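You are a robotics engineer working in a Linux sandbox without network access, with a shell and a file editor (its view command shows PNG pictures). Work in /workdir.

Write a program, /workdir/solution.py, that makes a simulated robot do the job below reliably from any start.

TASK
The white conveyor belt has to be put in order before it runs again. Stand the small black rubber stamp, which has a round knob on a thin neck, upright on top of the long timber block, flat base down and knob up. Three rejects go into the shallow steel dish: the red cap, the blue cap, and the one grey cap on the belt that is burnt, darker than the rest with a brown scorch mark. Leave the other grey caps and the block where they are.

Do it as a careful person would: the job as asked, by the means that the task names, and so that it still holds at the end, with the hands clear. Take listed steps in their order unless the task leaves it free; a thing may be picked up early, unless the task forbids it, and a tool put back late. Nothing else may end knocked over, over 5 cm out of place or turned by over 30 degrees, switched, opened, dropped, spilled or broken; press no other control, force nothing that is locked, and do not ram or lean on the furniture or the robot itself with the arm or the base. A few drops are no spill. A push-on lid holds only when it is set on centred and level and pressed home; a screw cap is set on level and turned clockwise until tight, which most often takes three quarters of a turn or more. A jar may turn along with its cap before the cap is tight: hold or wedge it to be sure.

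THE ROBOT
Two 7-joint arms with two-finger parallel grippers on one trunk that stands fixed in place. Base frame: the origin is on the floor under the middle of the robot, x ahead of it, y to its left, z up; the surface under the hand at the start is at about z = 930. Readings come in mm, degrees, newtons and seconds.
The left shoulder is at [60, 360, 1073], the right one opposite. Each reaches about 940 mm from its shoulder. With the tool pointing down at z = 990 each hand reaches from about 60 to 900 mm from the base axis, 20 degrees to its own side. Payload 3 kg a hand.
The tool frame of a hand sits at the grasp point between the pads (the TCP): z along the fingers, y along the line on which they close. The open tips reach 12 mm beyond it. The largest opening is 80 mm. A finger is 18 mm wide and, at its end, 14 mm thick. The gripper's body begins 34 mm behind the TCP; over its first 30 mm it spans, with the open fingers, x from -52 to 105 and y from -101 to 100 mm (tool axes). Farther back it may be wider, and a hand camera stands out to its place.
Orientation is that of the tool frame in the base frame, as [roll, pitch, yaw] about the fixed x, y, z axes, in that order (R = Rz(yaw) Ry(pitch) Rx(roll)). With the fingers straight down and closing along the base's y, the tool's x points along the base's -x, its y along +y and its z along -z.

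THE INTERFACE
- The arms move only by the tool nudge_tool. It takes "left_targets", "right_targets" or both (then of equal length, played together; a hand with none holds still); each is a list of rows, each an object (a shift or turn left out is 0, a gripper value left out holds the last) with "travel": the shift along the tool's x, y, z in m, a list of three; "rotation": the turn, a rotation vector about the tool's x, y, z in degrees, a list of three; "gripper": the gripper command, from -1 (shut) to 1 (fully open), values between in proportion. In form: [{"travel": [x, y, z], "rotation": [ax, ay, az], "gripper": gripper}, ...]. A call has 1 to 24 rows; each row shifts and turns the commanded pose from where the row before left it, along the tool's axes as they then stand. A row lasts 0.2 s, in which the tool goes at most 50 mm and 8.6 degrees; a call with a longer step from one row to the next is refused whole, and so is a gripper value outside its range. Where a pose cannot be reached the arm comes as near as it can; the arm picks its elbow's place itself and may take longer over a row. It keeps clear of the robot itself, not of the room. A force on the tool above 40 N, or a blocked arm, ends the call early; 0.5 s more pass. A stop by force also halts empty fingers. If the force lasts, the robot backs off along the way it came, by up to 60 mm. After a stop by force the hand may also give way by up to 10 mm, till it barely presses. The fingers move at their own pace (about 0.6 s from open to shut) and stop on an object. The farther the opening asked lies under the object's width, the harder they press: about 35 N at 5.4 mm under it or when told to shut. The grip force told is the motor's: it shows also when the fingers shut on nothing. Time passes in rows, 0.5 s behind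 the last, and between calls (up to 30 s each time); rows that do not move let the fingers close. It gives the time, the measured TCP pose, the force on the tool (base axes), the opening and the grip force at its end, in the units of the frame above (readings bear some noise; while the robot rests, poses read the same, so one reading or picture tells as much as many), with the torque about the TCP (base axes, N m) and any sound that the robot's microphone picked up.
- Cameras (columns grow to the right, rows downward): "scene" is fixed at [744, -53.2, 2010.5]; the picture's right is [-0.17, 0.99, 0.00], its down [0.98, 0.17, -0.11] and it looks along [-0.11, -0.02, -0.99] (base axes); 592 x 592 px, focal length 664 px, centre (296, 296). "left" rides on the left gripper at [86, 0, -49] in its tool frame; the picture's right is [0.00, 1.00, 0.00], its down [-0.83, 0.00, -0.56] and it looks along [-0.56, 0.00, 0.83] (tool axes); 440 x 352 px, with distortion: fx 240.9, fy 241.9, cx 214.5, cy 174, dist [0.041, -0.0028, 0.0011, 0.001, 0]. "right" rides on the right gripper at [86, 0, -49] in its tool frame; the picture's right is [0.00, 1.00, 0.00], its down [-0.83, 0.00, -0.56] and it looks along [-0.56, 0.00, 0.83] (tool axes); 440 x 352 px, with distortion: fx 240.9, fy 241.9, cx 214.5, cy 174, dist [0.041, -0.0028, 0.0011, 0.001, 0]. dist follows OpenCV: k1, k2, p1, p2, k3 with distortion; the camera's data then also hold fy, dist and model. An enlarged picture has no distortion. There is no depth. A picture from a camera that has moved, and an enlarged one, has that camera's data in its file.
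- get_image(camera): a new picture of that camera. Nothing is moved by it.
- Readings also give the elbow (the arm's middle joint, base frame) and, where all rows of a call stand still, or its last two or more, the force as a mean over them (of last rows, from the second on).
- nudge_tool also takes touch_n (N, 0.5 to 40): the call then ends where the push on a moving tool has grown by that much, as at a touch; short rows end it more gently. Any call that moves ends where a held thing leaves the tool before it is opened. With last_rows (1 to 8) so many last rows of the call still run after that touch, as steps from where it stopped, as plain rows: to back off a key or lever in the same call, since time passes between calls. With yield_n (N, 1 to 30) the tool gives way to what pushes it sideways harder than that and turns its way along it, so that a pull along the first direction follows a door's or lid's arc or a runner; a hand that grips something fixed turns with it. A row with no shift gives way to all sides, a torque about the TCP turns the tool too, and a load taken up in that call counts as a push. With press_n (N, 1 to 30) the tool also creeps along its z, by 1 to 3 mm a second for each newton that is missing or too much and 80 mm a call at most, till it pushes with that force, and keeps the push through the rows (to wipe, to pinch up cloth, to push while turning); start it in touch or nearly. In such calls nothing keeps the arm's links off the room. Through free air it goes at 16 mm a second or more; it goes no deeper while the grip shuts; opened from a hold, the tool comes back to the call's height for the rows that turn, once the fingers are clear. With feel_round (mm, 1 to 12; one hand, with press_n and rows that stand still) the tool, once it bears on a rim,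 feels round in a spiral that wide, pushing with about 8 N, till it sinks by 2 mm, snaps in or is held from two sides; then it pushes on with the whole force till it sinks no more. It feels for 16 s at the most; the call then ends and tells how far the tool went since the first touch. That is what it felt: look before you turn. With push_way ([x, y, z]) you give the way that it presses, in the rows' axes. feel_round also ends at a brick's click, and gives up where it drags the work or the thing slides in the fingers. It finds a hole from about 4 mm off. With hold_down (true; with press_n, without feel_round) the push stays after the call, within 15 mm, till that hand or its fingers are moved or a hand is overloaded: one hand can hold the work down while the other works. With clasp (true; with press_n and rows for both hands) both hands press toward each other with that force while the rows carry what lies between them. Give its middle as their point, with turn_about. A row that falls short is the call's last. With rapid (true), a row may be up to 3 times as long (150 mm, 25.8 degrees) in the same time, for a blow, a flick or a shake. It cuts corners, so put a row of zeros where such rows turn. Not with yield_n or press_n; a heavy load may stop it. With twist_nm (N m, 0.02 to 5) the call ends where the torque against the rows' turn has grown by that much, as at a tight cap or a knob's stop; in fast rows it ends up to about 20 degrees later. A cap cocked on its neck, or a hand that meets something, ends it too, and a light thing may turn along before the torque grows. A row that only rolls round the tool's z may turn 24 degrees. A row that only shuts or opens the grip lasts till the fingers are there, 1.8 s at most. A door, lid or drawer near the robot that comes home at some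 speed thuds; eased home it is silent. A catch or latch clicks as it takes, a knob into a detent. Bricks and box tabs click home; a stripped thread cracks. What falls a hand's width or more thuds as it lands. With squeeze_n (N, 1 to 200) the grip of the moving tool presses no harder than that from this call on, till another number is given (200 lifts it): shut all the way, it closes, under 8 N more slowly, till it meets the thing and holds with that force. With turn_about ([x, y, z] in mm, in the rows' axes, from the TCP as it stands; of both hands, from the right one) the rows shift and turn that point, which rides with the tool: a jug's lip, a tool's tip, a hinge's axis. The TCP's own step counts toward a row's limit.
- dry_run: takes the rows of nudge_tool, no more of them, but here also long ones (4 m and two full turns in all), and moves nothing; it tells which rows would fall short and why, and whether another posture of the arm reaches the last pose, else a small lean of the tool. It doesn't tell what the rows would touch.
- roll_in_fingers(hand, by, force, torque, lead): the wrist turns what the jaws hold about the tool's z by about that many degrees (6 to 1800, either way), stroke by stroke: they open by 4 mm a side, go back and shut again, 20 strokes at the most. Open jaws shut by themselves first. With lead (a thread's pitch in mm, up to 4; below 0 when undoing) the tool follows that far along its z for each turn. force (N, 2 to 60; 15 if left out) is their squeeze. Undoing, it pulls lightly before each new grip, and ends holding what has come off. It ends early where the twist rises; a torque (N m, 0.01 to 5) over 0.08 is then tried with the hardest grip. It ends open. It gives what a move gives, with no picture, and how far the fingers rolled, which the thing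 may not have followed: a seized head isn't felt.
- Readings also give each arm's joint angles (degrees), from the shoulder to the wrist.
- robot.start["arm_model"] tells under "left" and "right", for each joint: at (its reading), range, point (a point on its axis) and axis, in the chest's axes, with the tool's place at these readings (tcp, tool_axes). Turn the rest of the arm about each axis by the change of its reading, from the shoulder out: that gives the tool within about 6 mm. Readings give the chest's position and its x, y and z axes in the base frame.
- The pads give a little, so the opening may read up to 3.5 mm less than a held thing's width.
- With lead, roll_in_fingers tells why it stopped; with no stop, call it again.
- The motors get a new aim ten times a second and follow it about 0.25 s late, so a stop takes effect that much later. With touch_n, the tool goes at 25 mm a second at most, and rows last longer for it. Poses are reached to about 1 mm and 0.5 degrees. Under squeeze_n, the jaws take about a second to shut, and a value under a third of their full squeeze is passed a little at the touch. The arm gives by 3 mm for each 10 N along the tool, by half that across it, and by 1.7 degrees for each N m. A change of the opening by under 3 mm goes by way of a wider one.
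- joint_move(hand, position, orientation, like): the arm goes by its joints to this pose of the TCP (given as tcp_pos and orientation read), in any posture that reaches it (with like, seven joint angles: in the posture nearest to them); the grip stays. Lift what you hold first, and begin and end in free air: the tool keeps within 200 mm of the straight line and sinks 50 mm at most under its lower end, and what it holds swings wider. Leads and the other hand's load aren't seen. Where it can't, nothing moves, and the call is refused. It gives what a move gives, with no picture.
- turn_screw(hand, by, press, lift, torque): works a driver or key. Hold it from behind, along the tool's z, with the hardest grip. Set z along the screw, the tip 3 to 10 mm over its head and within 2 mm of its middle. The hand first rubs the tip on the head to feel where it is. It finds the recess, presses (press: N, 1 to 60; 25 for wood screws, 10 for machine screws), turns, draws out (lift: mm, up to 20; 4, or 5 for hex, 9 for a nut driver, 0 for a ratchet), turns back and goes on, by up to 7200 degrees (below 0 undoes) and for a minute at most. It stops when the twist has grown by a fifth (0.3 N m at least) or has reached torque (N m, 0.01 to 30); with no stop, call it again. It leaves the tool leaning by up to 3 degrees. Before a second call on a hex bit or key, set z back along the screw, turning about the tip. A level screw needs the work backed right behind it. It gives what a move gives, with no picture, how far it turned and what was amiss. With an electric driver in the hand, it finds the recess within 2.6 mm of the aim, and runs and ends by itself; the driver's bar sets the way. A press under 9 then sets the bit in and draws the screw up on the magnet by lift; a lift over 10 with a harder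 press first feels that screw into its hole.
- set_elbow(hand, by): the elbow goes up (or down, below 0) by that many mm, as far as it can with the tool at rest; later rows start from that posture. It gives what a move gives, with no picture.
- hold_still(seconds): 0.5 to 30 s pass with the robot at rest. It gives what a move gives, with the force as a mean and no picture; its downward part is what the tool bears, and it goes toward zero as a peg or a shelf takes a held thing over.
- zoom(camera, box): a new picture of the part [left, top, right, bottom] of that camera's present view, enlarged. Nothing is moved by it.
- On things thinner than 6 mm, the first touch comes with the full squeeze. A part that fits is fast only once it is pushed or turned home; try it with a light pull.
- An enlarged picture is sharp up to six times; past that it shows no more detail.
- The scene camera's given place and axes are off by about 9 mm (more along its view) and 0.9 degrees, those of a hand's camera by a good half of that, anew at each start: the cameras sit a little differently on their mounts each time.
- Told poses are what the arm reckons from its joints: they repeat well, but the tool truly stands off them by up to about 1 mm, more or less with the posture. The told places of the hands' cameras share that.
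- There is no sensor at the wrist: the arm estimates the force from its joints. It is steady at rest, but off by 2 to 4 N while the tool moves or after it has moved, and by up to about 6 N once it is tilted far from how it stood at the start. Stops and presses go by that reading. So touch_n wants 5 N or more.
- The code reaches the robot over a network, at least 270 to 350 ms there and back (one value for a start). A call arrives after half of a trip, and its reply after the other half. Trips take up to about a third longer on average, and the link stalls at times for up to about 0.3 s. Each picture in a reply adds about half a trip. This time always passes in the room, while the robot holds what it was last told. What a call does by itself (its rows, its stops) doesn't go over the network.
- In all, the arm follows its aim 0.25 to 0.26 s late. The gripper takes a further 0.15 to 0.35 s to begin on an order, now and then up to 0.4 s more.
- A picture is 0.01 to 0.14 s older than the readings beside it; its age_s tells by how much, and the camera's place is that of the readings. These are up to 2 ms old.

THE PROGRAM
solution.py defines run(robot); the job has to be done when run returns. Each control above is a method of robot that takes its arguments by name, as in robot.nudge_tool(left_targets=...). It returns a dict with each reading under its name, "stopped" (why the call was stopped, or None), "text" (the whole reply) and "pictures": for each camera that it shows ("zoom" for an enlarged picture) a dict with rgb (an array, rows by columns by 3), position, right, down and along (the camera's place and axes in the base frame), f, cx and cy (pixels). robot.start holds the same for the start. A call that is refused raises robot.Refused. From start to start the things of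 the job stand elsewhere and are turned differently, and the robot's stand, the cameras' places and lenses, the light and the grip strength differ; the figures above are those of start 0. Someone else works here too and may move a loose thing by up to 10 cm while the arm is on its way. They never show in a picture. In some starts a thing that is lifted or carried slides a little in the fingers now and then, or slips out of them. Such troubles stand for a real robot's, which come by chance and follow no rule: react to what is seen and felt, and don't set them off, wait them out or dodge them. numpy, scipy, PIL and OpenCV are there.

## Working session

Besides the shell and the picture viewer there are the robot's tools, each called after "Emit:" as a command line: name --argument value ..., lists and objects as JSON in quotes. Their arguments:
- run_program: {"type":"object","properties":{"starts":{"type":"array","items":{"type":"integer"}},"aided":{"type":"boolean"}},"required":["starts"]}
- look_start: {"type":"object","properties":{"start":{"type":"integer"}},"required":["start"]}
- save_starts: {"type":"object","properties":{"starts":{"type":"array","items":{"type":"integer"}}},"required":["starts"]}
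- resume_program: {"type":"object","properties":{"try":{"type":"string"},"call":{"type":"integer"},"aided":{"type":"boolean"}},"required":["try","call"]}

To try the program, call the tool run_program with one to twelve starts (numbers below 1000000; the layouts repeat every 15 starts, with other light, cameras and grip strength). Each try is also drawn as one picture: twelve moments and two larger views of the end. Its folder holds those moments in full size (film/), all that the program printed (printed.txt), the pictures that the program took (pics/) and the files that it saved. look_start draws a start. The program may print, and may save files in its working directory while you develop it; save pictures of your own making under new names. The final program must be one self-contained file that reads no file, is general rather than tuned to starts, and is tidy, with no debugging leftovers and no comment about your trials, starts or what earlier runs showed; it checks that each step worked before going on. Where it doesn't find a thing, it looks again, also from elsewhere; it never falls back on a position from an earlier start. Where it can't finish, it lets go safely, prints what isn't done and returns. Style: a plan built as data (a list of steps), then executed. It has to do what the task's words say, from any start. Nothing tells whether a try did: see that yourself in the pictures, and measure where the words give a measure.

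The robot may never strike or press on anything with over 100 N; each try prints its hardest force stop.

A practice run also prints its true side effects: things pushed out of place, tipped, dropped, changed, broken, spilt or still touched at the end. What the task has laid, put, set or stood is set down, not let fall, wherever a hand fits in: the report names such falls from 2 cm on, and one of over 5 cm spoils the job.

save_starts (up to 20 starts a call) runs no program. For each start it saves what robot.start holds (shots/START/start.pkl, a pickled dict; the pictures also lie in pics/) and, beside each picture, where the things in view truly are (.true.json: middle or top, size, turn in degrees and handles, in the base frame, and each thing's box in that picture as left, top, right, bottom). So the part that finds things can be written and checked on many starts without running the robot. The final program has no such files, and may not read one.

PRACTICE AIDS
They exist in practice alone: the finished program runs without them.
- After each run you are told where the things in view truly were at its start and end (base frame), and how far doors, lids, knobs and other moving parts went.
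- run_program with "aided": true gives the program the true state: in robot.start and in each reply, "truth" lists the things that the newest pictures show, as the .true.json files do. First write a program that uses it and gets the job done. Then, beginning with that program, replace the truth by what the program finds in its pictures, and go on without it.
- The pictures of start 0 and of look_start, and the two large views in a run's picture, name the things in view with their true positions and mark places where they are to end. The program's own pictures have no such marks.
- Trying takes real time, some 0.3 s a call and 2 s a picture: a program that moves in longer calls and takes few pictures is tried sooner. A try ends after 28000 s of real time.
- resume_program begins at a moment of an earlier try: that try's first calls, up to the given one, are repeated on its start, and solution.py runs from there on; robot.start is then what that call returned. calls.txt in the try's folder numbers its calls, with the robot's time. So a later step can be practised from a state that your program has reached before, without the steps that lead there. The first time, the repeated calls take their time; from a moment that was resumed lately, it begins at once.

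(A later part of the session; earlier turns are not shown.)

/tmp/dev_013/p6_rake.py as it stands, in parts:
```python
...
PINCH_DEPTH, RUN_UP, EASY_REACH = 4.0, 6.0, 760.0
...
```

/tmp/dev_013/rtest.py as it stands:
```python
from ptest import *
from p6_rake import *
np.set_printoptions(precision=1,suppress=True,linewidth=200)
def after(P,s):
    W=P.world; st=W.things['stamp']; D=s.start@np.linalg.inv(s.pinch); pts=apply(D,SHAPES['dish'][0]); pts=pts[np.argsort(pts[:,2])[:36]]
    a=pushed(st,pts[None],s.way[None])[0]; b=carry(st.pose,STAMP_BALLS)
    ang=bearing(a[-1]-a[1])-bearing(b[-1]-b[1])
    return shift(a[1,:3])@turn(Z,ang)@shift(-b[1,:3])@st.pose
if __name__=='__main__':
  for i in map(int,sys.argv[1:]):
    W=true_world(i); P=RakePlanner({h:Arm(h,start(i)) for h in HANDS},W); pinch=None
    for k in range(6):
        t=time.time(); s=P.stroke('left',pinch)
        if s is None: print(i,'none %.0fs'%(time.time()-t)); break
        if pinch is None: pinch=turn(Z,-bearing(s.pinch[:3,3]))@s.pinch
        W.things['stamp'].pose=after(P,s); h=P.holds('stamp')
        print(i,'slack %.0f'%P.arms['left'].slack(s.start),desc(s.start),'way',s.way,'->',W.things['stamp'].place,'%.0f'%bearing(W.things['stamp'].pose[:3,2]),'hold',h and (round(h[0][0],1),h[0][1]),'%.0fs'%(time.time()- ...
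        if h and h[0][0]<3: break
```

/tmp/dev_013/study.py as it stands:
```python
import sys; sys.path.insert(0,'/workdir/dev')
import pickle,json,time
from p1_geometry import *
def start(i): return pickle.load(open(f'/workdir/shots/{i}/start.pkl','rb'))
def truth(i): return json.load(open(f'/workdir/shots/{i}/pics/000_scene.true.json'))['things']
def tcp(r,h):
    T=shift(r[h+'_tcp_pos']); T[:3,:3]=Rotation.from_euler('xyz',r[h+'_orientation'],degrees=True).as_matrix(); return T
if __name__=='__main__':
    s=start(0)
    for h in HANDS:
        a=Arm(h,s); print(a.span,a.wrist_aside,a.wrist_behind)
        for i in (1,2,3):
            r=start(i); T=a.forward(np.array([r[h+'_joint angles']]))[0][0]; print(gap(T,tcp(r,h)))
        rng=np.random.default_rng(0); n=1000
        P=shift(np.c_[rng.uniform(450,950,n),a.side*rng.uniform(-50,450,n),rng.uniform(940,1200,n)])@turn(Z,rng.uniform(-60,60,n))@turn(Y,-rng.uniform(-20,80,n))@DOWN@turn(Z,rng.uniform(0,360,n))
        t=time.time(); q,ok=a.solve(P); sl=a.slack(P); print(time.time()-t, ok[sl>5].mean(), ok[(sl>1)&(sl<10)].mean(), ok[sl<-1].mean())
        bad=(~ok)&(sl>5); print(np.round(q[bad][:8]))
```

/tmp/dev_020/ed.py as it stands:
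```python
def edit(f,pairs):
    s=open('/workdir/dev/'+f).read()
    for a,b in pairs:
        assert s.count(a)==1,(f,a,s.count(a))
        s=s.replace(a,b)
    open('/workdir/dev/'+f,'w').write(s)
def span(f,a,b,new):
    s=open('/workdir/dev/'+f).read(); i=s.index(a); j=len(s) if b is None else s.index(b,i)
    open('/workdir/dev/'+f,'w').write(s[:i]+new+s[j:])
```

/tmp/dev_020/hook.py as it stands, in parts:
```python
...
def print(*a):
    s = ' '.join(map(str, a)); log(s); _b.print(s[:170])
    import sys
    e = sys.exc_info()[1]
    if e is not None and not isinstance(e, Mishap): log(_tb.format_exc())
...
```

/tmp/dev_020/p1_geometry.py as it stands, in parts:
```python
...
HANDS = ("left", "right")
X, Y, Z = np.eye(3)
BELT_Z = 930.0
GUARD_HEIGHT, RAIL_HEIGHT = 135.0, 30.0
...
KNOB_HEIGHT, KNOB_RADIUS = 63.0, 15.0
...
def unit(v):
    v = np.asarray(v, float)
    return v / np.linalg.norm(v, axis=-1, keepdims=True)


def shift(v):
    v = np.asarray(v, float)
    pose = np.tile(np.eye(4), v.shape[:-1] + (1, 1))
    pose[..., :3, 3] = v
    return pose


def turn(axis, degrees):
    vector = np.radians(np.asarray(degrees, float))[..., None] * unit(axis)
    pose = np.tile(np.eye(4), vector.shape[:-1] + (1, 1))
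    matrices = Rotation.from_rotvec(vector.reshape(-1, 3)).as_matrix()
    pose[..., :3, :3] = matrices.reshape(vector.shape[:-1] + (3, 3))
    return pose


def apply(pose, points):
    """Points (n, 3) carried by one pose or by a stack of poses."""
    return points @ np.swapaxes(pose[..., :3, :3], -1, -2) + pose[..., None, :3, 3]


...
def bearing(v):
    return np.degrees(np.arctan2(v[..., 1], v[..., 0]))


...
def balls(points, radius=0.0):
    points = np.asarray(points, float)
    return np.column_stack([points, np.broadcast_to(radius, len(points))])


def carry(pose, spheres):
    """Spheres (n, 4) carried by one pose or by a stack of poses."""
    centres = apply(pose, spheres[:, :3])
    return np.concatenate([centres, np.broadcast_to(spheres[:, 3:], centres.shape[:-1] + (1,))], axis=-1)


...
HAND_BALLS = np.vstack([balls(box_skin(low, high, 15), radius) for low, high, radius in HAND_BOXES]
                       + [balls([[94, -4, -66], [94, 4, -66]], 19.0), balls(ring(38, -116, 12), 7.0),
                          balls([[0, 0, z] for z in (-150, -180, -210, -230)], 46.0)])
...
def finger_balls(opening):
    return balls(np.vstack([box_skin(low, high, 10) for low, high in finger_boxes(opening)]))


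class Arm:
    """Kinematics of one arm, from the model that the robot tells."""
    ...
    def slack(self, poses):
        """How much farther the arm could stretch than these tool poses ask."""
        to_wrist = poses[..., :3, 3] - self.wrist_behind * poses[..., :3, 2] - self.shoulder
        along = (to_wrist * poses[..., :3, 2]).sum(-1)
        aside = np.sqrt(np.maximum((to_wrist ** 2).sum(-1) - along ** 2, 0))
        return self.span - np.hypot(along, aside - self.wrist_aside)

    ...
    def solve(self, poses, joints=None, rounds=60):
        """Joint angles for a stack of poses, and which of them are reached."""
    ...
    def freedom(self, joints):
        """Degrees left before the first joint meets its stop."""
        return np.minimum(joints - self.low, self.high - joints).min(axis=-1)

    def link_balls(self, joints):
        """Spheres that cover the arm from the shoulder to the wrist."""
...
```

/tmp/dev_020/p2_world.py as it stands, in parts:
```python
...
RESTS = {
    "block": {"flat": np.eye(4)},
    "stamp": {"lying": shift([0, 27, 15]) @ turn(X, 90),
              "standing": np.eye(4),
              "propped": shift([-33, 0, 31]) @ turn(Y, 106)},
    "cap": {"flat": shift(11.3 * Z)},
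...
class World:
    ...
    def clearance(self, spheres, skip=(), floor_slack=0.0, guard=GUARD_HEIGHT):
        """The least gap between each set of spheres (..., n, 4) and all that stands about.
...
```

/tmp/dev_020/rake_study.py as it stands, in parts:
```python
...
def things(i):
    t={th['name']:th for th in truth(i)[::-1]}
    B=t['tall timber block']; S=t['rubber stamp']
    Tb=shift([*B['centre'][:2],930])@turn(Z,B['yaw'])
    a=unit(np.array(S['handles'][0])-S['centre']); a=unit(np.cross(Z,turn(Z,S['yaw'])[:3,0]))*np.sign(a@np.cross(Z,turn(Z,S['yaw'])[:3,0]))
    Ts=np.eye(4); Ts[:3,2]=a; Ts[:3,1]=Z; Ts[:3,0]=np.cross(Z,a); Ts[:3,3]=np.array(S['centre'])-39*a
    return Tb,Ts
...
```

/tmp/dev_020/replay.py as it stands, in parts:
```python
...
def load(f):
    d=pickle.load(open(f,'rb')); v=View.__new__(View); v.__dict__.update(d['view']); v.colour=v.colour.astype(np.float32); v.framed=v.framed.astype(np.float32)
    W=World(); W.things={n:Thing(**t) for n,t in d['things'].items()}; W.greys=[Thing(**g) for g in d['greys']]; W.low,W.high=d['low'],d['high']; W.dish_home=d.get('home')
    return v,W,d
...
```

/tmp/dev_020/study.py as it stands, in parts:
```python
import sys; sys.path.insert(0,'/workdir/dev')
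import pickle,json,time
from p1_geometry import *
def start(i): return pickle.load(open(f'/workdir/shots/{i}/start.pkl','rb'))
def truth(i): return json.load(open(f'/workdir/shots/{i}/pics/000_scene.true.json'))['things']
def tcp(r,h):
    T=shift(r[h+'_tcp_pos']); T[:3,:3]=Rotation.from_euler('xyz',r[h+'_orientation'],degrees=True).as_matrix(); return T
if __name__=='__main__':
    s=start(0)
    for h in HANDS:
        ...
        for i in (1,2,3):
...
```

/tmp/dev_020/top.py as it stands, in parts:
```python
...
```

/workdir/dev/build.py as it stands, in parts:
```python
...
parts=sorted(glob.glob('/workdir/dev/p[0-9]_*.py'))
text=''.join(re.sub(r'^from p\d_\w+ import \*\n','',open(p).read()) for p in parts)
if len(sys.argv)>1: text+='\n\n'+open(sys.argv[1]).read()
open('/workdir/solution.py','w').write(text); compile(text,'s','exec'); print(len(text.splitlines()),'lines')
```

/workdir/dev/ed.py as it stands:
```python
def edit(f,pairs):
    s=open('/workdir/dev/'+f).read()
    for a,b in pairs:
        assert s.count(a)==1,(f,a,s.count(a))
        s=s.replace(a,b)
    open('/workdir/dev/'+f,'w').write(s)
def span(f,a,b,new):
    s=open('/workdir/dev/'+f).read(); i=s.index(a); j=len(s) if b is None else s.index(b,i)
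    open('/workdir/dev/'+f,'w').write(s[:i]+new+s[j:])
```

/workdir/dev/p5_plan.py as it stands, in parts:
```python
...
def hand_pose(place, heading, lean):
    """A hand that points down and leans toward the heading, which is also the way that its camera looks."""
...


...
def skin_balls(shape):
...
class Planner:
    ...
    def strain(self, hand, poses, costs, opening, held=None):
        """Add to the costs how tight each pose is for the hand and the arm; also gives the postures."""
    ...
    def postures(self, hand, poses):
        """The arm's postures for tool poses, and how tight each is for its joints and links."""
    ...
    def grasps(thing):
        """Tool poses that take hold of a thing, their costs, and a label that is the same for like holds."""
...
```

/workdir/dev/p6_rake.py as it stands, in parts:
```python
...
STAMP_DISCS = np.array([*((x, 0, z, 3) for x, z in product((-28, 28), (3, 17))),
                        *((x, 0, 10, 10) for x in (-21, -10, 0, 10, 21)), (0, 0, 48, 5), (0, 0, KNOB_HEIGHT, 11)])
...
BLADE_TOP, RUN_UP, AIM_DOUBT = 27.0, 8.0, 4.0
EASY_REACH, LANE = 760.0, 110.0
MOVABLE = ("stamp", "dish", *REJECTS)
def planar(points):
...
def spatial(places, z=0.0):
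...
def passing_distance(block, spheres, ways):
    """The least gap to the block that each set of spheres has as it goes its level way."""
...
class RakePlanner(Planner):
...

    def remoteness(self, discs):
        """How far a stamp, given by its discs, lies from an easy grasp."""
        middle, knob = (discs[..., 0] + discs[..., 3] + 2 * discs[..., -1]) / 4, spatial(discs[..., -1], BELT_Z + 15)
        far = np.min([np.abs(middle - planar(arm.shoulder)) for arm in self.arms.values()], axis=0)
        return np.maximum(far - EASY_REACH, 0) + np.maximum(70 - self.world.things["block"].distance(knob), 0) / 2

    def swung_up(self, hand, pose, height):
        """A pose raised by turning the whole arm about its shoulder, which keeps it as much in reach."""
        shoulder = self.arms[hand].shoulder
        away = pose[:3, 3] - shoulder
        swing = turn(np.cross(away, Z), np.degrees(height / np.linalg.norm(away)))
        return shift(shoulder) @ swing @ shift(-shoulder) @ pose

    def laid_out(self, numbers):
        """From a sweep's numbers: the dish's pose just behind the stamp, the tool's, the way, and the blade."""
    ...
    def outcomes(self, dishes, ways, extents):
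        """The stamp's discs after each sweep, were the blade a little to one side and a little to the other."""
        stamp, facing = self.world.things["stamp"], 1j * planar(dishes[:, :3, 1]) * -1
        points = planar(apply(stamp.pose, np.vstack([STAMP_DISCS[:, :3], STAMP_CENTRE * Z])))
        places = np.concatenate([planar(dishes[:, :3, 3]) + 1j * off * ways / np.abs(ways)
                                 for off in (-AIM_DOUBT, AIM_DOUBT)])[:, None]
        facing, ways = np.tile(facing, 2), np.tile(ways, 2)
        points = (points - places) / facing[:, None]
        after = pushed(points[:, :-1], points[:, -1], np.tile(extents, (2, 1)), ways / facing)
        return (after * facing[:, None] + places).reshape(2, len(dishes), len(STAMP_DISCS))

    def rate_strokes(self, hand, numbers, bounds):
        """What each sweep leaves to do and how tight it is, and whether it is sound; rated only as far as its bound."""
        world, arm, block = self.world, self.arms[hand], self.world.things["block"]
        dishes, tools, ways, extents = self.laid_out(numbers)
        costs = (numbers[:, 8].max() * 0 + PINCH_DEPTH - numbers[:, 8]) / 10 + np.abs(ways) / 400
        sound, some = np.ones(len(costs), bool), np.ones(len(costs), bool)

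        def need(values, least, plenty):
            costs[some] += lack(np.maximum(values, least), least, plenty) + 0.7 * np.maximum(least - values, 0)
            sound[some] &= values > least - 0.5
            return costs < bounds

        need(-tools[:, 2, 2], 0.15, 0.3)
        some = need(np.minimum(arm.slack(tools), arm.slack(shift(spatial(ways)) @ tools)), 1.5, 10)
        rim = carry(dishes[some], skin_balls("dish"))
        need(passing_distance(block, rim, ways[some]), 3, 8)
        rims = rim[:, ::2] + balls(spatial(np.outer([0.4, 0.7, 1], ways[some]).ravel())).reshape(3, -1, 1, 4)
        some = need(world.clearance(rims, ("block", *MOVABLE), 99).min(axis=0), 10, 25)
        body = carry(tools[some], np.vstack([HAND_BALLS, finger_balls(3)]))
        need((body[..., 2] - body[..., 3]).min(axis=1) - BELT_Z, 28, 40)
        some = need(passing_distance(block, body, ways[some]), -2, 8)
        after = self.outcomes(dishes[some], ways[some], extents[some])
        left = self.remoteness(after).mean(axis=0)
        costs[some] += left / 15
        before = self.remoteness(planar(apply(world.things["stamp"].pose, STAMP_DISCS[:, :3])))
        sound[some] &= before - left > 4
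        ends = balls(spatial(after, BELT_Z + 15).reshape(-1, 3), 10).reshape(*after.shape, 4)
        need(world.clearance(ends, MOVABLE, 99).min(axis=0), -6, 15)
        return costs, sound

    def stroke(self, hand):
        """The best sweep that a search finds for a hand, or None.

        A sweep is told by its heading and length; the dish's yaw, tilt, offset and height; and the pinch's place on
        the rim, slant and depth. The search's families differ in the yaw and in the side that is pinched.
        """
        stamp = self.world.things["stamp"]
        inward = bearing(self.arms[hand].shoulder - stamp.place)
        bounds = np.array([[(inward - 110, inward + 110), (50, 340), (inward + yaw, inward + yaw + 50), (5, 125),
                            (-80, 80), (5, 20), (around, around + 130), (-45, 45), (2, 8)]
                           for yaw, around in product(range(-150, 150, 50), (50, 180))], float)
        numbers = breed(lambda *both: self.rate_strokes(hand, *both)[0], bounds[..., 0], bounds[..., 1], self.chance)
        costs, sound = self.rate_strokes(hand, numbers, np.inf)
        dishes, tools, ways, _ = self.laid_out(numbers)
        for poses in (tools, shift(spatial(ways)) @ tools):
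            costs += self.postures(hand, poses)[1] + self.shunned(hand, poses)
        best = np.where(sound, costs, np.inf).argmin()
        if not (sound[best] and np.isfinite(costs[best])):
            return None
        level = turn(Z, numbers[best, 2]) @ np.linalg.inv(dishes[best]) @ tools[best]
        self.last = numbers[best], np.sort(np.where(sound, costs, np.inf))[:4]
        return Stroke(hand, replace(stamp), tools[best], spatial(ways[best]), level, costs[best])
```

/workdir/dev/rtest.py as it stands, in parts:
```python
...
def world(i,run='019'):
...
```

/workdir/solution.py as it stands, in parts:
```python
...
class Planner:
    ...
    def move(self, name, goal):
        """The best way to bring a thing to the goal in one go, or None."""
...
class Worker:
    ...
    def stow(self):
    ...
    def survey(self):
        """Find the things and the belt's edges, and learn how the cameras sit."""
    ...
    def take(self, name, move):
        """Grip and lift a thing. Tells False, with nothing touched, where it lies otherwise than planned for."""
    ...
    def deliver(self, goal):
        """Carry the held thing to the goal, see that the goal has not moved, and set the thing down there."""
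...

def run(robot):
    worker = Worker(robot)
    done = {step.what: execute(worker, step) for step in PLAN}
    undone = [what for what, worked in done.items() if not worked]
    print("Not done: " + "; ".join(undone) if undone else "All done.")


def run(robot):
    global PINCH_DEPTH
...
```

```bash
cd /workdir/dev; cat > /tmp/diag.py <<'E'
from rtest import *
def diag(P,hand,n):
    n=np.array(n,float)[None]; W=P.world; arm=P.arms[hand]; blk=W.things['block']
    D,T,w,e=P.laid_out(n); rim=carry(D,skin_balls('dish')); body=carry(T,np.vstack([HAND_BALLS,finger_balls(3)]))
    aft=P.outcomes(D,w,e); c,s=P.rate_strokes(hand,n,np.inf)
    print(n[0].round().astype(int),'cost %.1f'%c[0],s[0],'down %.0f slack %.0f/%.0f dish-blk %.0f hand-blk %.0f'%(np.degrees(np.arcsin(-T[0,2,2])),arm.slack(T)[0],arm.slack(shift(spatial(w))@T)[0],passing_distance(blk,rim,w)[0],passing_distance(blk,body,w)[0]),
      'left',P.remoteness(aft)[:,0].round(),'before %.0f'%P.remoteness(planar(apply(W.things['stamp'].pose,STAMP_DISCS[:,:3]))),'post',P.postures(hand,T)[1].round(1),P.postures(hand,shift(spatial(w))@T)[1].round(1))
if __name__=='__main__':
  for i,n in ((40,[236,114,144,90,0,11,106,0,8]),(35,[243,200,154,88,0,12,116,0,8]),(31,[221,137,121,89,0,12,101,0,8])):
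    W=world(i); P=RakePlanner({h:Arm(h,start(i%15)) for h in HANDS},W); print(i)
    for aside in (10,20,30):
      for slant in (-30,30):
        n[4]=aside; n[7]=slant; diag(P,'left',n)
E
./py /tmp/diag.py
```

```text
40
[236 114 144  90  10  11 106 -30   8] cost 92.9 False down -24 slack -2/26 dish-blk 4 hand-blk -40 left [226. 218.] before 227 post [inf] [inf]
[236 114 144  90  10  11 106  30   8] cost 25.1 False down 33 slack -6/24 dish-blk 4 hand-blk -5 left [226. 218.] before 227 post [inf] [0.]
[236 114 144  90  20  11 106 -30   8] cost 99.6 False down -24 slack -13/15 dish-blk 14 hand-blk -39 left [220. 218.] before 227 post [inf] [inf]
[236 114 144  90  20  11 106  30   8] cost 32.1 False down 33 slack -17/13 dish-blk 14 hand-blk -5 left [220. 218.] before 227 post [inf] [0.4]
[236 114 144  90  30  11 106 -30   8] cost 107.1 False down -24 slack -23/5 dish-blk 24 hand-blk -40 left [219. 209.] before 227 post [inf] [inf]
[236 114 144  90  30  11 106  30   8] cost 39.0 False down 33 slack -27/3 dish-blk 24 hand-blk -5 left [219. 209.] before 227 post [inf] [2.]
35
[243 200 154  88  10  12 116 -30   8] cost 61.5 False down -18 slack 26/55 dish-blk 2 hand-blk -36 left [194. 196.] before 196 post [inf] [inf]
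[243 200 154  88  10  12 116  30   8] cost 17.2 False down 36 slack 18/53 dish-blk 2 hand-blk -4 left [194. 196.] before 196 post [0.] [0.]
[243 200 154  88  20  12 116 -30   8] cost 62.2 False down -18 slack 15/45 dish-blk 13 hand-blk -40 left [188. 188.] before 196 post [inf] [inf]
[243 200 154  88  20  12 116  30   8] cost 15.6 False down 36 slack 7/43 dish-blk 13 hand-blk -4 left [188. 188.] before 196 post [0.8] [0.]
[243 200 154  88  30  12 116 -30   8] cost 62.2 False down -18 slack 5/35 dish-blk 23 hand-blk -40 left [188. 184.] before 196 post [inf] [inf]
[243 200 154  88  30  12 116  30   8] cost 19.8 False down 36 slack -4/33 dish-blk 23 hand-blk -4 left [188. 184.] before 196 post [inf] [0.]
31
[221 137 121  89  10  12 101 -30   8] cost 99.7 False down -25 slack 18/94 dish-blk -6 hand-blk -40 left [180. 170.] before 200 post [inf] [inf]
[221 137 121  89  10  12 101  30   8] cost 26.0 False down 34 slack 4/85 dish-blk -6 hand-blk -9 left [180. 170.] before 200 post [inf] [inf]
[221 137 121  89  20  12 101 -30   8] cost 93.7 False down -25 slack 8/84 dish-blk 4 hand-blk -41 left [169. 167.] before 200 post [inf] [inf]
[221 137 121  89  20  12 101  30   8] cost 25.0 False down 34 slack -6/75 dish-blk 4 hand-blk -10 left [169. 167.] before 200 post [inf] [inf]
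[221 137 121  89  30  12 101 -30   8] cost 96.3 False down -25 slack -2/74 dish-blk 14 hand-blk -41 left [167. 166.] before 200 post [inf] [inf]
[221 137 121  89  30  12 101  30   8] cost 31.1 False down 34 slack -16/64 dish-blk 14 hand-blk -10 left [167. 166.] before 200 post [inf] [inf]
```

```bash
cd /workdir/dev; cat > /tmp/reach.py <<'E'
from rtest import *
W=world(35); P=RakePlanner({h:Arm(h,start(5)) for h in HANDS},W)
W.greys=[]; st=W.things['stamp']; W.things={'stamp':st}
sh=P.arms['left'].shoulder
print('rows: knob distance; cols: axis (base->knob) relative to outward')
for d in range(780,961,15):
    row=[]
    for a in range(0,181,20):
        k=planar(sh)+d*np.exp(1j*np.radians(-15)); ang=-15+a
        pose=turn(Z,ang+90)@RESTS['stamp']['lying']; kn=apply(pose,KNOB_HEIGHT*Z[None])[0]
        st.pose=shift(spatial(k-planar(kn),BELT_Z))@pose
        poses,costs,_=P.grasps(st); t,_=P.strain('left',poses,costs,42,'stamp')
        row.append('%5.1f'%t.min())
    print(d,' '.join(row),flush=True)
print(bearing(st.pose[:3,2]))
E
./py /tmp/reach.py
```

```text
rows: knob distance; cols: axis (base->knob) relative to outward
780   0.3   0.3   0.4   0.3   0.3   0.1   0.0   0.0   0.0   0.0
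795   0.5   0.5   0.4   0.5   0.7   0.3   0.0   0.0   0.0   0.0
810   0.5   0.6   0.6   0.8   1.0   0.8   0.2   0.0   0.0   0.0
825   0.6   0.7   0.9   1.2   2.0   1.6   0.3   0.0   0.0   0.0
840   0.8   0.9   1.1   1.7   3.2   3.2   0.5   0.3   0.0   0.0
855   1.1   1.1   1.4   2.6   8.0   6.5   1.1   0.9   0.5   0.0
870   1.3   1.4   1.8   3.7   inf   inf   2.2   2.1   1.4   0.1
885   1.6   1.8   2.7   6.1   inf   inf   4.6   3.6   2.5   0.3
900   2.5   2.8   4.6   inf   inf   inf   inf   inf   inf   1.1
915   5.5   5.7   7.4   inf   inf   inf   inf   inf   inf   3.8
930   inf   inf   inf   inf   inf   inf   inf   inf   inf   inf
945   inf   inf   inf   inf   inf   inf   inf   inf   inf   inf
960   inf   inf   inf   inf   inf   inf   inf   inf   inf   inf
165.00000000000003
```

```bash
cd /workdir/runs; cat 021_start50/printed.txt | head -20; head -c 600 020_start80/calls.txt; echo; tail -5 020_start80/log.txt; grep -n "yaw" 020_start80/log.txt | tail -5; ls /workdir/runs/020_start80 | grep -v view; cat /workdir/dev/psim.py | head -60
```

```text
1 2.0 s joint_move
2 4.4 s joint_move
3 4.8 s get_image
4 7.8 s joint_move
5 9.8 s joint_move
6 12.0 s joint_move
7 12.4 s get_image
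8 15.3 s joint_move
9 17.2 s joint_move
10 17.6 s get_image
11 20.0 s joint_move
12 22.1 s joint_move
13 22.5 s get_image
14 24.6 s joint_move
15 26.6 s joint_move
16 27.0 s get_image
17 29.4 s joint_move
18 31.5 s joint_move
19 31.9 s get_image
20 34.2 s joint_move
21 36.3 s joint_move
22 38.4 s joint_move
23 40.5 s joint_move
24 42.5 s joint_move
25 44.7 s joint_move
26 47.5 s joint_move
27 47.9 s get_image
28 50.9 s joint_move
29 52.8 s joint_move
30 53.2 s ge
228: Trying to stand the stamp on the block: the stamp lies out of reach, and the dish is no longer free to serve as a rake
228: Trying to stand the stamp on the block: the stamp lies out of reach, and the dish is no longer free to serve as a rake
228: Trying to stand the stamp on the block: the stamp lies out of reach, and the dish is no longer free to serve as a rake
228: Not done: stand the stamp on the block
228: real 1620 s
36:129:   spot dish right [ 596 -379  930] flat 0.50 yaw 0
41:149:   spot dish left [ 596 -379  930] flat 0.58 yaw 0
47:174:   spot dish right [ 596 -379  930] flat 0.57 yaw 0
58:213:   spot dish right [ 596 -379  930] flat 0.57 yaw 0
61:224:   spot dish scene [ 596 -381  930] flat 0.56 yaw 0
calls.txt
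film
film.png
log.txt
pics
printed.txt
solution.py
stroke056.pkl
stroke076.pkl
stroke098.pkl
trace.pkl
from top import *
RAYS = np.exp(2j * np.pi * np.arange(24) / 24)
DISCS = np.array([(x, z, r) for x, z, r in [(-28, 3, 3), (28, 3, 3), (-28, 17, 3), (28, 17, 3), (-21, 10, 10), (-10, 10, 10), (0, 10, 10), (10, 10, 10), (21, 10, 10), (0, 48, 5), (0, 63, 12)]], float)
RINGS = np.array([(0, 45), (5.5, 55.5), (11, 66), (26, 70), (42, 75)])
def blade(tilt, height, cut):
    """support of the part under cut; frame: dish origin, real axis along the horizontal part of the dish's axis"""
    s, c = np.sin(np.radians(tilt))[:, None], np.cos(np.radians(tilt))[:, None]
    z, r = RINGS.T
    lows = z * c - r * s
    room = cut - height[:, None] - (lows - lows.min(axis=1, keepdims=True))
    half = np.arccos(np.clip(1 - room / (r * s + 1e-6), -1, 1))
    phi = half[..., None] * np.linspace(-1, 1, 9)
    pts = (z * s)[..., None] + r[:, None] * (np.cos(phi) * c[..., None] + 1j * np.sin(phi))
    sup = (pts[..., None] * RAYS.conj()).real.max(axis=2)
    return np.where(room[..., None] >= 0, sup, -999).max(axis=1)
def push(discs, radii, centre, support, ways, mu, gyr, steps=80, it=2):
    each = np.arange(len(ways)); step = ways / steps; cone = np.arctan(mu); way = ways / np.abs(ways)
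    for _ in range(steps):
        discs, centre = discs - step[:, None], centre - step
        for _ in range(it):
            d = (discs[..., None] * RAYS.conj()).real - support[:, None]
            gaps = d.max(axis=2) - radii; j = gaps.argmin(axis=1); depth = np.maximum(-gaps[each, j], 0)
            n = RAYS[d[each, j].argmax(axis=1)]
            arm = 1j * (discs[each, j] - radii[j] * n - centre) / gyr
            f = way - arm * (arm.conj() * way).real / (1 + np.abs(arm) ** 2)
            f = n * np.exp(1j * np.clip(np.angle(f / n), -cone, cone))
            spin = (arm.conj() * f).real
            size = depth / np.maximum(((f + arm * spin) / n).real, 0.4)
            moved = centre + size * f
            discs, centre = moved[:, None] + (discs - centre[:, None]) * np.exp(1j * size * spin / gyr)[:, None], moved
    return discs + ways[:, None]
if __name__ == '__main__':
    S = [s for s in pickle.load(open('/tmp/strokes.pkl', 'rb')) if s['W'].things['stamp'].rest == 'lying' and s['name'] not in ('_start95/102', '_start85/200')]
    D = np.array([s['a'] @ s['hold'] for s in S]); tilt = np.degrees(np.arccos(D[:, 2, 2])); fr = planar(D[:, :3, 2]); fr /= np.abs(fr); o = planar(D[:, :3, 3])
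    low = np.array([apply(d, SHAPES['dish'][0])[:, 2].min() - 930 for d in D])
    P3 = np.c_[DISCS[:, 0], 0 * DISCS[:, 0], DISCS[:, 1]]
    B = np.array([planar(apply(s['W'].things['stamp'].pose, P3)) for s in S]); A = np.array([planar(apply(s['after'], P3)) for s in S])
    ways = np.array([planar((s['b'] - s['a'])[:3, 3]) for s in S])
    def sim(mu, gyr, cz, cut, dz, du, kr=12, **k):
        rad = DISCS[:, 2].copy(); rad[-1] = kr
        b = (B - o[:, None]) / fr[:, None] + du; c = b[:, 6] + (b[:, -1] - b[:, 6]) * (cz - 10) / 53
        return (push(b, rad, c, blade(tilt, low + dz, cut), ways / fr, mu, gyr, **k) - du) * fr[:, None] + o[:, None]
    def err(R): return np.minimum(np.abs(R - A)[:, 6], np.abs(R - A)[:, 6]) * 0.5 + 0.5 * np.minimum(np.abs(R - A)[:, -1], np.abs(R - A)[:, -1])
    res = []
    for p in product([0.4, 0.6, 0.8, 1.2], [30, 38, 48], [10, 15, 20], [26, 30, 34], [0], [0, 3], [9, 13]):
        e = err(sim(*p)); res.append((np.mean(np.minimum(e, 80)), np.median(e), p))
    res.sort()
    for r in res[:8]: print('%.1f %.1f' % r[:2], r[2])
    for k in range(7): print([(v, round(float(np.mean([r[0] for r in res if r[2][k] == v])), 1)) for v in sorted({r[2][k] for r in res})])
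    R = sim(*res[0][2]); print(np.round(err(R)))
    print(np.round(np.abs(A - B)[:, 6])); print(np.round(np.abs(R - B)[:, 6]))
```

```bash
cd /workdir/dev; ls /tmp/dev_020 | head -30 | tr '\n' ' '; mkdir -p /tmp/e2; python3 - <<'E'
import re,glob
parts=sorted(glob.glob('/tmp/dev_020/p[0-9]_*.py'))
text=''.join(re.sub(r'^from p\d_\w+ import \*\n','',open(p).read()) for p in parts)
text+='''

def run(robot):
    w = Worker(robot); w.survey()
    w.world.dish_home = w.world.dish_home @ turn(Z, 90)
    m = w.planner.move("dish", "belt"); print(m.hand, m.cost)
    w.take("dish", m); w.deliver("belt"); w.stow()
'''
open('/workdir/solution.py','w').write(text)
E
```

```text
__pycache__ build.py ed.py hook.py mont.py old_p6.txt old_p7.txt p1_geometry.py p2_world.py p3_vision.py p4_rig.py p5_plan.py p6_rake.py p7_job.py pin.py ptest.py py rake_study.py replay.py resume.py rs2.py rs3.py rs4.py rs5.py rt2.py rtest.py rtest_old.py sdata.py slips.py study.py 
```

Emit:
run_program --starts '[13]'

```text
start 13: the program ran to its end; ended at 143 s after 62 calls; force stops 0; side effects: none; picture: runs/022_start13/film.png
truly, at the start (base frame, mm): rubber stamp middle [882.0, 74.0, 945.0], turned 91.0 degrees; tall timber block middle [785.0, 73.0, 975.0], turned 91.0 degrees; moulded cap middle [654.0, -59.0, 941.0], turned -87.0 degrees; steel parts dish middle [514.0, -179.0, 951.0], turned -107.0 degrees; moulded cap middle [600.0, 198.0, 941.0], turned -150.0 degrees; burnt cap middle [767.0, -133.0, 942.0], turned 150.0 degrees
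truly, at the end (base frame, mm): rubber stamp middle [882.0, 74.0, 945.0], turned 91.0 degrees; tall timber block middle [785.0, 73.0, 975.0], turned 91.0 degrees; moulded cap middle [654.0, -59.0, 941.0], turned -87.0 degrees; steel parts dish middle [514.0, -177.0, 951.0], turned -16.0 degrees; moulded cap middle [600.0, 198.0, 941.0], turned -150.0 degrees; burnt cap middle [767.0, -133.0, 942.0], turned 150.0 degrees
truly, parts that move: conveyor emergency stop slides from 0 (shut) to 8 (open) mm: 0 at the start, 0 to 0 on the way, 0 at the end
right 0.1722764112772604
```

```bash
cd /workdir/dev; cat > /tmp/e.py <<'E'
from ed import *
span('p6_rake.py','    def remoteness','    def swung_up','''    def remoteness(self, discs):
        """How far a stamp, given by its discs, has to go for an easy grasp: inward, and aside to pass the block."""
        middle, block = (discs[..., 6] + 2 * discs[..., -1]).ravel() / 3, self.world.things["block"]
        sphere, needs = balls(spatial(middle, -999))[:, None], []
        for arm in self.arms.values():
            inward = planar(arm.shoulder) - middle
            aside = np.maximum(PASSING_ROOM - passing_distance(block, sphere, 250 * inward / np.abs(inward)), 0)
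            needs.append(np.maximum(np.abs(inward) - EASY_REACH, 0) + aside * DETOUR)
        return np.min(needs, axis=0).reshape(discs.shape[:-1])

''')
edit('p6_rake.py',[('EASY_REACH, LANE = 760.0, 110.0','EASY_REACH, PASSING_ROOM, DETOUR, LANE = 790.0, 40.0, 0.6, 110.0'),
 ('(numbers[:, 8].max() * 0 + PINCH_DEPTH - numbers[:, 8]) / 10 + np.abs(ways) / 400','(PINCH_DEPTH - numbers[:, 8] + numbers[:, 5]) / 10 + np.abs(ways) / 400'),
 ('1j * planar(dishes[:, :3, 1]) * -1','planar(dishes[:, :3, 1]) / 1j'),('(-80, 80), (5, 20)','(-80, 80), (5, 15)')])
E
./py /tmp/e.py; export OMP_NUM_THREADS=1; (./py rtest.py /tmp/a.png 4 40 31 40 > /tmp/o1.txt &  ./py rtest.py /tmp/b.png 4 35 43 35 31 > /tmp/o2.txt; wait); cat /tmp/o1.txt /tmp/o2.txt
```

```text
40 none 12s
31 l [10.1  inf  inf  inf] sl 1.5 [222 287 198 107  48  13 234 -27   2] -> [810.  -9.] [828. -36.] hold (0.0, 'r') 10s
40 none 8s
35 l [10.8  inf  inf  inf] sl 1.9 [244 266 210  87  50  10 238  -9   5] -> [858.  -1.] [862.  14.] hold (0.0, 'r') 11s
43 l [1.1 1.8 2.3 2.5] sl 28.9 [ 89 202 259  47 -54   5 198  43   8] -> [829. 226.] [824. 240.] hold (0.6, 'l') 9s
35 none 8s
31 none 6s
```

```bash
cd /workdir/dev; cat > /tmp/diag2.py <<'E'
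import sys; sys.path.insert(0,'/tmp')
from diag import *
import p6_rake
for i in map(int,sys.argv[1:]):
    W=world(i); P=RakePlanner({h:Arm(h,start(i%15)) for h in HANDS},W); P.chance=np.random.default_rng(int(time.time()*1000)); print(i)
    b=p6_rake.breed; keep=[]
    def spy(*a,**k): keep.append(b(*a,**k)); return keep[-1]
    p6_rake.breed=spy; P.stroke('left'); p6_rake.breed=b
    N=keep[0]; c=P.rate_strokes('left',N,np.inf)[0]
    for n in N[np.argsort(c)[:6]]: diag(P,'left',n)
E
export OMP_NUM_THREADS=1; (./py /tmp/diag2.py 40 40 31 > /tmp/o1.txt &  ./py /tmp/diag2.py 35 35 31 > /tmp/o2.txt; wait); cat /tmp/o1.txt /tmp/o2.txt
```

```text
40
[199  50 146  86 -80   7 131  45   8] cost 28.2 False down 45 slack 67/109 dish-blk -8 hand-blk 27 left [280. 280.] before 280 post [0.2] [0.3]
[199  50 146  88 -80   5 173   3   8] cost 28.2 False down 19 slack 105/146 dish-blk -8 hand-blk 45 left [280. 280.] before 280 post [inf] [inf]
[199  50 146  81 -80  13 202 -45   8] cost 28.3 False down 34 slack 71/111 dish-blk -7 hand-blk 42 left [280. 280.] before 280 post [0.] [0.]
[ 93  50 146  82  80  13 278 -44   8] cost 28.4 False down 49 slack 14/18 dish-blk -7 hand-blk 9 left [280. 280.] before 280 post [inf] [inf]
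[ 94  73 146  88  80   5 166  30   7] cost 28.5 False down 23 slack 78/89 dish-blk -8 hand-blk 44 left [280. 280.] before 280 post [0.2] [0.3]
[201 159 146  88 -80   6  82  31   8] cost 28.6 False down 30 slack 123/235 dish-blk -8 hand-blk 8 left [280. 280.] before 280 post [1.4] [0.]
40
[ 93  50 146  87  80   7 202 -29   8] cost 28.2 False down 28 slack 91/104 dish-blk -8 hand-blk 42 left [280. 280.] before 280 post [inf] [0.2]
[199  50 146  89 -80   5 103  45   8] cost 28.2 False down 48 slack 99/138 dish-blk -8 hand-blk 9 left [280. 280.] before 280 post [0.1] [0.]
[ 93  53 146  86  80   8 132  43   8] cost 28.2 False down 45 slack 68/80 dish-blk -8 hand-blk 28 left [280. 280.] before 280 post [0.2] [0.4]
[199  56 146  79 -80  15 148  45   8] cost 28.4 False down 42 slack 24/73 dish-blk -7 hand-blk 38 left [280. 280.] before 280 post [0.] [0.]
[ 94 186 146  79  80  15 184 -42   7] cost 28.8 False down 24 slack 84/131 dish-blk -7 hand-blk 46 left [280. 280.] before 280 post [0.] [0.2]
[197 115 145  82 -80  11 237 -17   5] cost 29.0 False down 31 slack 64/167 dish-blk -8 hand-blk 25 left [280. 280.] before 280 post [0.] [0.]
31
[185  50 249  86  80   5 284 -38   8] cost 17.4 False down 36 slack 12/50 dish-blk 9 hand-blk 9 left [250. 250.] before 250 post [2.] [1.4]
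[192  50 257  56  77   5 203  45   8] cost 17.4 False down 18 slack 11/49 dish-blk 9 hand-blk 14 left [250. 250.] before 250 post [2.] [1.1]
[191  50 253  57  80   5 213  37   8] cost 17.4 False down 18 slack 11/48 dish-blk 8 hand-blk 20 left [250. 250.] before 250 post [2.] [1.3]
[196 264 243  56  80   5 231  28   7] cost 18.0 False down 18 slack 16/170 dish-blk 9 hand-blk 14 left [250. 250.] before 250 post [2.] [2.]
[275  54 132  88 -67   8 231 -45   2] cost 20.6 False down 44 slack 24/5 dish-blk 3 hand-blk -2 left [250. 250.] before 250 post [0.6] [inf]
[184  51 131  85 -80   8 172 -18   8] cost 26.7 False down 18 slack 110/159 dish-blk -8 hand-blk 43 left [250. 250.] before 250 post [inf] [inf]
35
[248 339 124  68  49  15 117  -1   3] cost 4.5 True down 27 slack 4/14 dish-blk 6 hand-blk -1 left [6. 2.] before 270 post [inf] [0.6]
[ 68  56 194  90 -48   5 245 -31   8] cost 20.0 False down 35 slack 13/7 dish-blk 7 hand-blk 3 left [283. 283.] before 270 post [0.2] [1.]
[ 80  50 160  91 -10  15 256 -39   8] cost 20.9 False down 40 slack 8/8 dish-blk 7 hand-blk 4 left [282. 281.] before 270 post [inf] [inf]
[ 75  50 164  88 -17   6 257 -41   3] cost 21.3 False down 45 slack 11/7 dish-blk 8 hand-blk 0 left [286. 288.] before 270 post [inf] [inf]
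[100  50 154  88  80   5 177  20   8] cost 28.0 False down 19 slack 124/136 dish-blk -9 hand-blk 44 left [270. 270.] before 270 post [0.] [0.]
[208 251 154  84 -80   9  74  34   8] cost 28.5 False down 34 slack 149/296 dish-blk -8 hand-blk 8 left [270. 270.] before 270 post [0.3] [1.8]
35
[244 273 213  87  50   8 237 -10   2] cost 7.0 True down 20 slack 2/21 dish-blk 3 hand-blk -0 left [28. 35.] before 270 post [2.] [1.1]
[250 273 143  81  44  15 110  20   3] cost 9.9 True down 34 slack 10/11 dish-blk 16 hand-blk 2 left [101. 101.] before 270 post [1.3] [0.4]
[245 338  95  53  48  15 139 -39   5] cost 15.1 False down 15 slack -6/12 dish-blk 1 hand-blk -4 left [36.  0.] before 270 post [inf] [inf]
[240  64 137  83  30  14 109  26   6] cost 18.1 True down 37 slack 8/28 dish-blk 6 hand-blk 2 left [242. 229.] before 270 post [inf] [inf]
[245 215 214  69  51  13 249  -8   4] cost 19.8 False down 33 slack -11/20 dish-blk 2 hand-blk -2 left [74. 76.] before 270 post [inf] [0.3]
[207  50 154  85 -80   8 255 -13   8] cost 28.0 False down 22 slack 104/148 dish-blk -8 hand-blk 11 left [270. 270.] before 270 post [inf] [inf]
31
[222 297 193 109  52  15 235 -32   2] cost 4.8 True down 16 slack 2/106 dish-blk 6 hand-blk -1 left [0. 0.] before 250 post [2.5] [1.7]
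[188  50 256  64  78   5 195  45   8] cost 17.4 False down 18 slack 10/50 dish-blk 9 hand-blk 24 left [250. 250.] before 250 post [1.9] [0.8]
[195  50 257  49  79   5 205  45   8] cost 17.4 False down 21 slack 10/46 dish-blk 12 hand-blk 9 left [250. 250.] before 250 post [2.] [1.3]
[187  63 254  68  79   8 193  45   8] cost 17.7 False down 17 slack 13/63 dish-blk 8 hand-blk 28 left [250. 250.] before 250 post [1.6] [0.4]
[198  81 245  52  80   9 202  45   8] cost 17.9 False down 21 slack 18/77 dish-blk 12 hand-blk 11 left [250. 250.] before 250 post [1.4] [0.3]
[275  50 131  91 -64  13 102  45   8] cost 18.2 False down 46 slack 73/50 dish-blk 8 hand-blk 6 left [250. 250.] before 250 post [inf] [0.7]
```

```bash
cd /workdir/dev; cat > /tmp/d3.py <<'E'
import sys; sys.path.insert(0,'/tmp')
from diag import *
for i,n in ((35,[248,339,124,68,49,15,117,-1,3]),(35,[240,64,137,83,30,14,109,26,6]),(35,[244,273,213,87,50,8,237,-10,4]),(31,[222,297,193,109,52,15,235,-32,4]),(40,[236,114,144,90,4,11,106,30,8])):
    W=world(i); P=RakePlanner({h:Arm(h,start(i%15)) for h in HANDS},W); arm=P.arms['left']
    D,T,w,e=P.laid_out(np.array([n],float)); T=T[0]@turn(Z,np.array([0,180.]))
    q,ok=arm.solve(T); L=arm.link_balls(q); body=carry(T,np.vstack([HAND_BALLS,finger_balls(3)]))
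    print(n,arm.slack(T),ok,q.round(),arm.freedom(q),'links',W.clearance(L,guard=RAIL_HEIGHT),W.clearance(L[:,3:]),'hand',passing_distance(W.things['block'],body,np.repeat(w,2)),sep='\n  ')
print(arm.low,arm.high,arm.span,arm.wrist_aside,arm.wrist_behind,arm.shoulder)
E
./py /tmp/d3.py | tr '\n' ' ' | sed 's/ \[\(2[0-9][0-9],\)/\n[\1/g' | tr -s ' '
```

```text
[248, 339, 124, 68, 49, 15, 117, -1, 3] [4.2 4.2] [ True True] [[ -7. 74. 49. 39. -7. 23. -207.] [ 2. 68. 22. 37. 31. 26. -41.]] [ 2. 30.6] links [46.9 46.9] [-56. -28.7] hand [ -0. -26.8]
[240, 64, 137, 83, 30, 14, 109, 26, 6] [7. 7.] [ True True] [[ 5. 64. 14. 42. 24. 29. -207.] [ 5. 64. 13. 42. 25. 29. -27.]] [ 2.3 34.8] links [46.9 46.9] [-2.3 -2.2] hand [ 2. -1.8]
[244, 273, 213, 87, 50, 8, 237, -10, 4] [-0.3 -0.3] [ True True] [[ 23. 81. -55. 25. -2. 29. -150.] [ 23. 81. -55. 25. -2. 29. 30.]] [18.1 18.1] links [14.1 13.9] [-90.9 -91.1] hand [ -1.4 -13.6]
[222, 297, 193, 109, 52, 15, 235, -32, 4] [-0.5 -0.5] [False False] [[ 28. 83. -62. 25. -1. 27. -152.] [ 28. 83. -62. 26. -1. 27. 28.]] [16.4 16.3] links [-5.7 -5.7] [-95.2 -95.2] hand [ 0.5 -20.7]
[236, 114, 144, 90, 4, 11, 106, 30, 8] [1.2 1.2] [ True True] [[ 13. 71. 9. 33. 15. 22. -190.] [ 13. 71. 9. 33. 15. 22. -10.]] [19.1 26.5] links [47. 47.] [-41.5 -41.6] hand [-5.3 -4.9] [-164. -99. -164. 6. -164. -33. -209.] [164. 99. 164. 174. 164. 179. 119.] 719.4186415982704 87.97231931309909 207.00258702410952 [ 60.1 360. 1073. ] 
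```

```bash
cd /workdir/dev; python3 - <<'E'
import cv2,numpy as np,json
ims=[cv2.resize(cv2.imread(f'/workdir/shots/{i}/pics/000_scene.png'),(560,560)) for i in (1,5,10,13)]
cv2.imwrite('/tmp/a.png',np.vstack([np.hstack(ims[:2]),np.hstack(ims[2:])]))
for i in (1,5,10,13):
    for t in json.load(open(f'/workdir/shots/{i}/pics/000_scene.true.json'))['things']:
        if 'cap' not in t['name']: print(i,t['name'],t.get('centre') or t.get('top'),t.get('size'))
E
grep -n -i "blocked\|forearm" /workdir/runs/0{19,20}*/log.txt | cut -c1-260
```

```text
1 rubber stamp [985.0, 99.0, 945.0] [62.0, 30.0, 78.0]
1 tall timber block [921.0, 172.0, 975.0] [280.0, 70.0, 90.0]
1 steel parts dish [718.0, -200.0, 951.0] [150.0, 146.0, 42.0]
5 rubber stamp [994.0, 147.0, 945.0] [62.0, 30.0, 78.0]
5 tall timber block [907.0, 190.0, 975.0] [280.0, 70.0, 90.0]
5 steel parts dish [598.0, -373.0, 951.0] [150.0, 146.0, 42.0]
10 rubber stamp [1001.0, 59.0, 945.0] [62.0, 30.0, 78.0]
10 tall timber block [921.0, 113.0, 975.0] [280.0, 70.0, 90.0]
10 steel parts dish [621.0, -222.0, 951.0] [150.0, 146.0, 42.0]
13 rubber stamp [882.0, 74.0, 945.0] [62.0, 30.0, 78.0]
13 tall timber block [785.0, 73.0, 975.0] [280.0, 70.0, 90.0]
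13 steel parts dish [514.0, -179.0, 951.0] [150.0, 146.0, 42.0]
/workdir/runs/020_start65/log.txt:18:101: Trying to stand the stamp on the block: the right hand cannot go on: stopped in row 6 (right hand): the arm was blocked (forearm on something outside); the commanded pose is now the measured one
```

View /tmp/a.png

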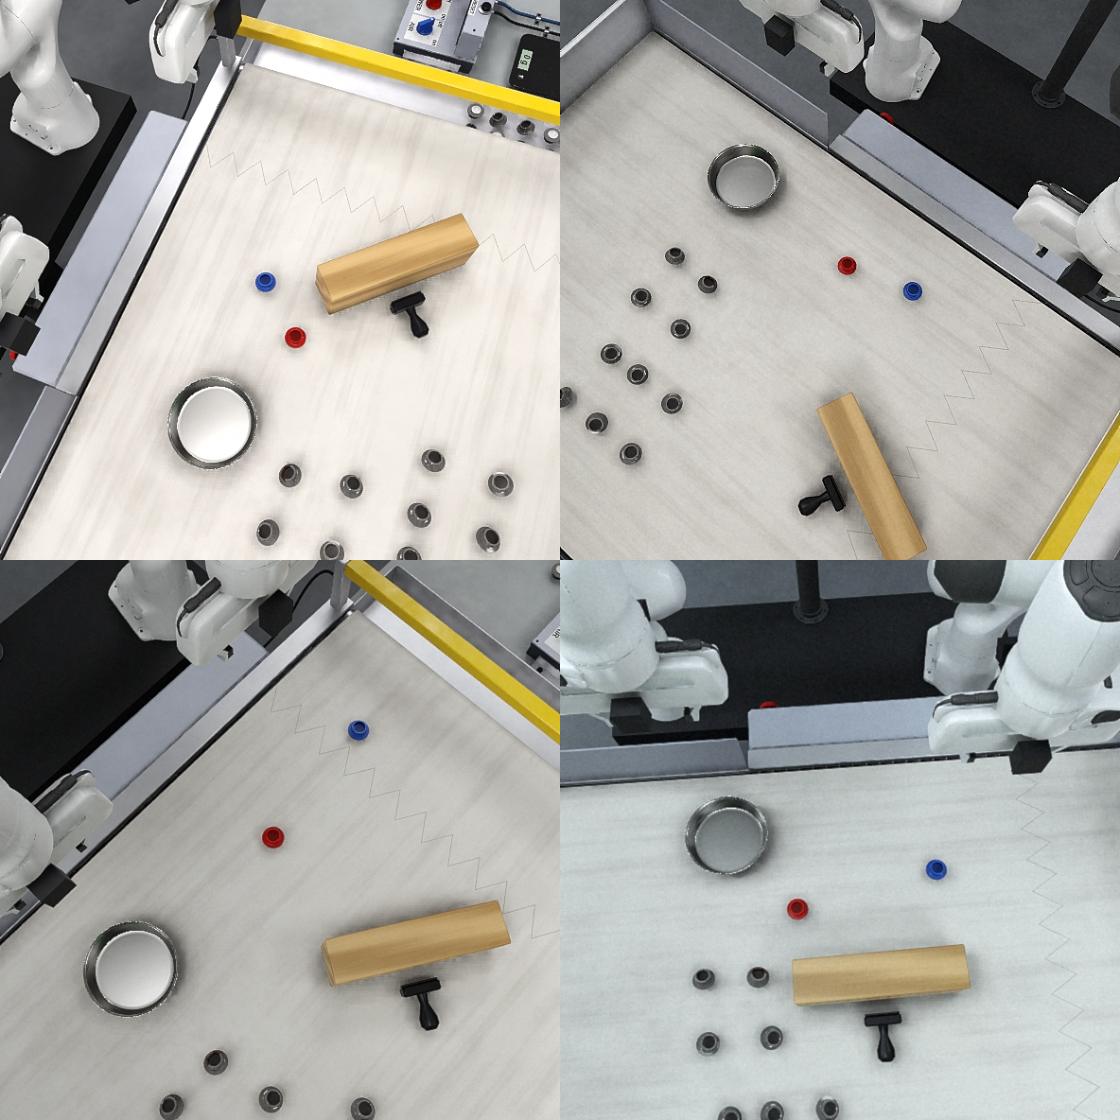

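```bash
cd /workdir/dev; cat > /tmp/d4.py <<'E'
from rtest import *
for h in HANDS:
    arm=Arm(h,start(1)); rng=np.random.default_rng(0); n=3000
    T=hand_pose(np.c_[rng.uniform(850,1000,n),arm.side*rng.uniform(0,200,n),rng.uniform(980,1080,n)],rng.uniform(-70,70,n),rng.uniform(30,80,n))@turn(Z,rng.uniform(0,360,n))
    T=T[(arm.slack(T)>1)&(arm.slack(T)<25)]; q,ok=arm.solve(T)
    s=apply(np.linalg.inv(T),arm.shoulder[None])[:,0]; phi=bearing(s)
    for sg in (1,-1):
        d=(q[:,6]-sg*phi+180)%360-180; print(h,sg,np.percentile(d[ok],[5,25,50,75,95]))
    bad=~ok|(arm.freedom(q)<6); print(len(T),bad.mean(),np.sort(phi[bad]).round()[::max(1,bad.sum()//25)])
    side=(T[:,:3,:2]@unit(s[:,:2])[...,None])[...,0]
    W=world(31); W.things={}; W.greys=[]; c=W.clearance(arm.link_balls(q),guard=RAIL_HEIGHT); up=-side[:,2]/np.linalg.norm(np.cross(side,T[:,:3,2]),axis=1)
    for lo in np.arange(0,1,0.15): m=ok&(up>lo)&(up<lo+.15); print('%.2f'%lo,m.sum(),m.any() and np.percentile(c[m],[5,50]))
E
./py /tmp/d4.py
```

```text
left 1 [-16.8  -7.6   2.4   9.9  17.4]
left -1 [-163.2  -61.    23.5  103.5  163.4]
463 0.17278617710583152 [102. 107. 112. 114. 116. 117. 119. 123. 124. 125. 128. 131. 133. 133. 134. 136. 138. 140. 142. 144. 148. 150. 152. 155. 159. 161. 162.]
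0.00 32 [-2.8 36.8]
0.15 59 [15.4 47.1]
0.30 83 [20.3 47.1]
0.45 106 [-5.6 47.1]
0.60 78 [ 3.8 47.1]
0.75 42 [-25.   36.1]
0.90 8 [-54.1 -17.1]
right 1 [-158.9  -67.1   20.8   98.7  162.9]
right -1 [-18.3  -8.4   3.7  10.6  21.3]
448 0.13392857142857142 [-178. -171. -170. -164. -163. -161. -157. -156. -150. -148. -147. -144. -142. -141. -140. -136. -135. -132. -130. -126. -125. -123. -122. -120. -118. -116. -114. -111. -104. -102.]
0.00 33 [-3.4 41.3]
0.15 74 [ 8.5 47.1]
0.30 95 [ 3.2 47.1]
0.45 92 [21.  47.1]
0.60 71 [-6.3 47.1]
0.75 37 [-15.6  47.1]
0.90 10 [-37.3  32.1]
```

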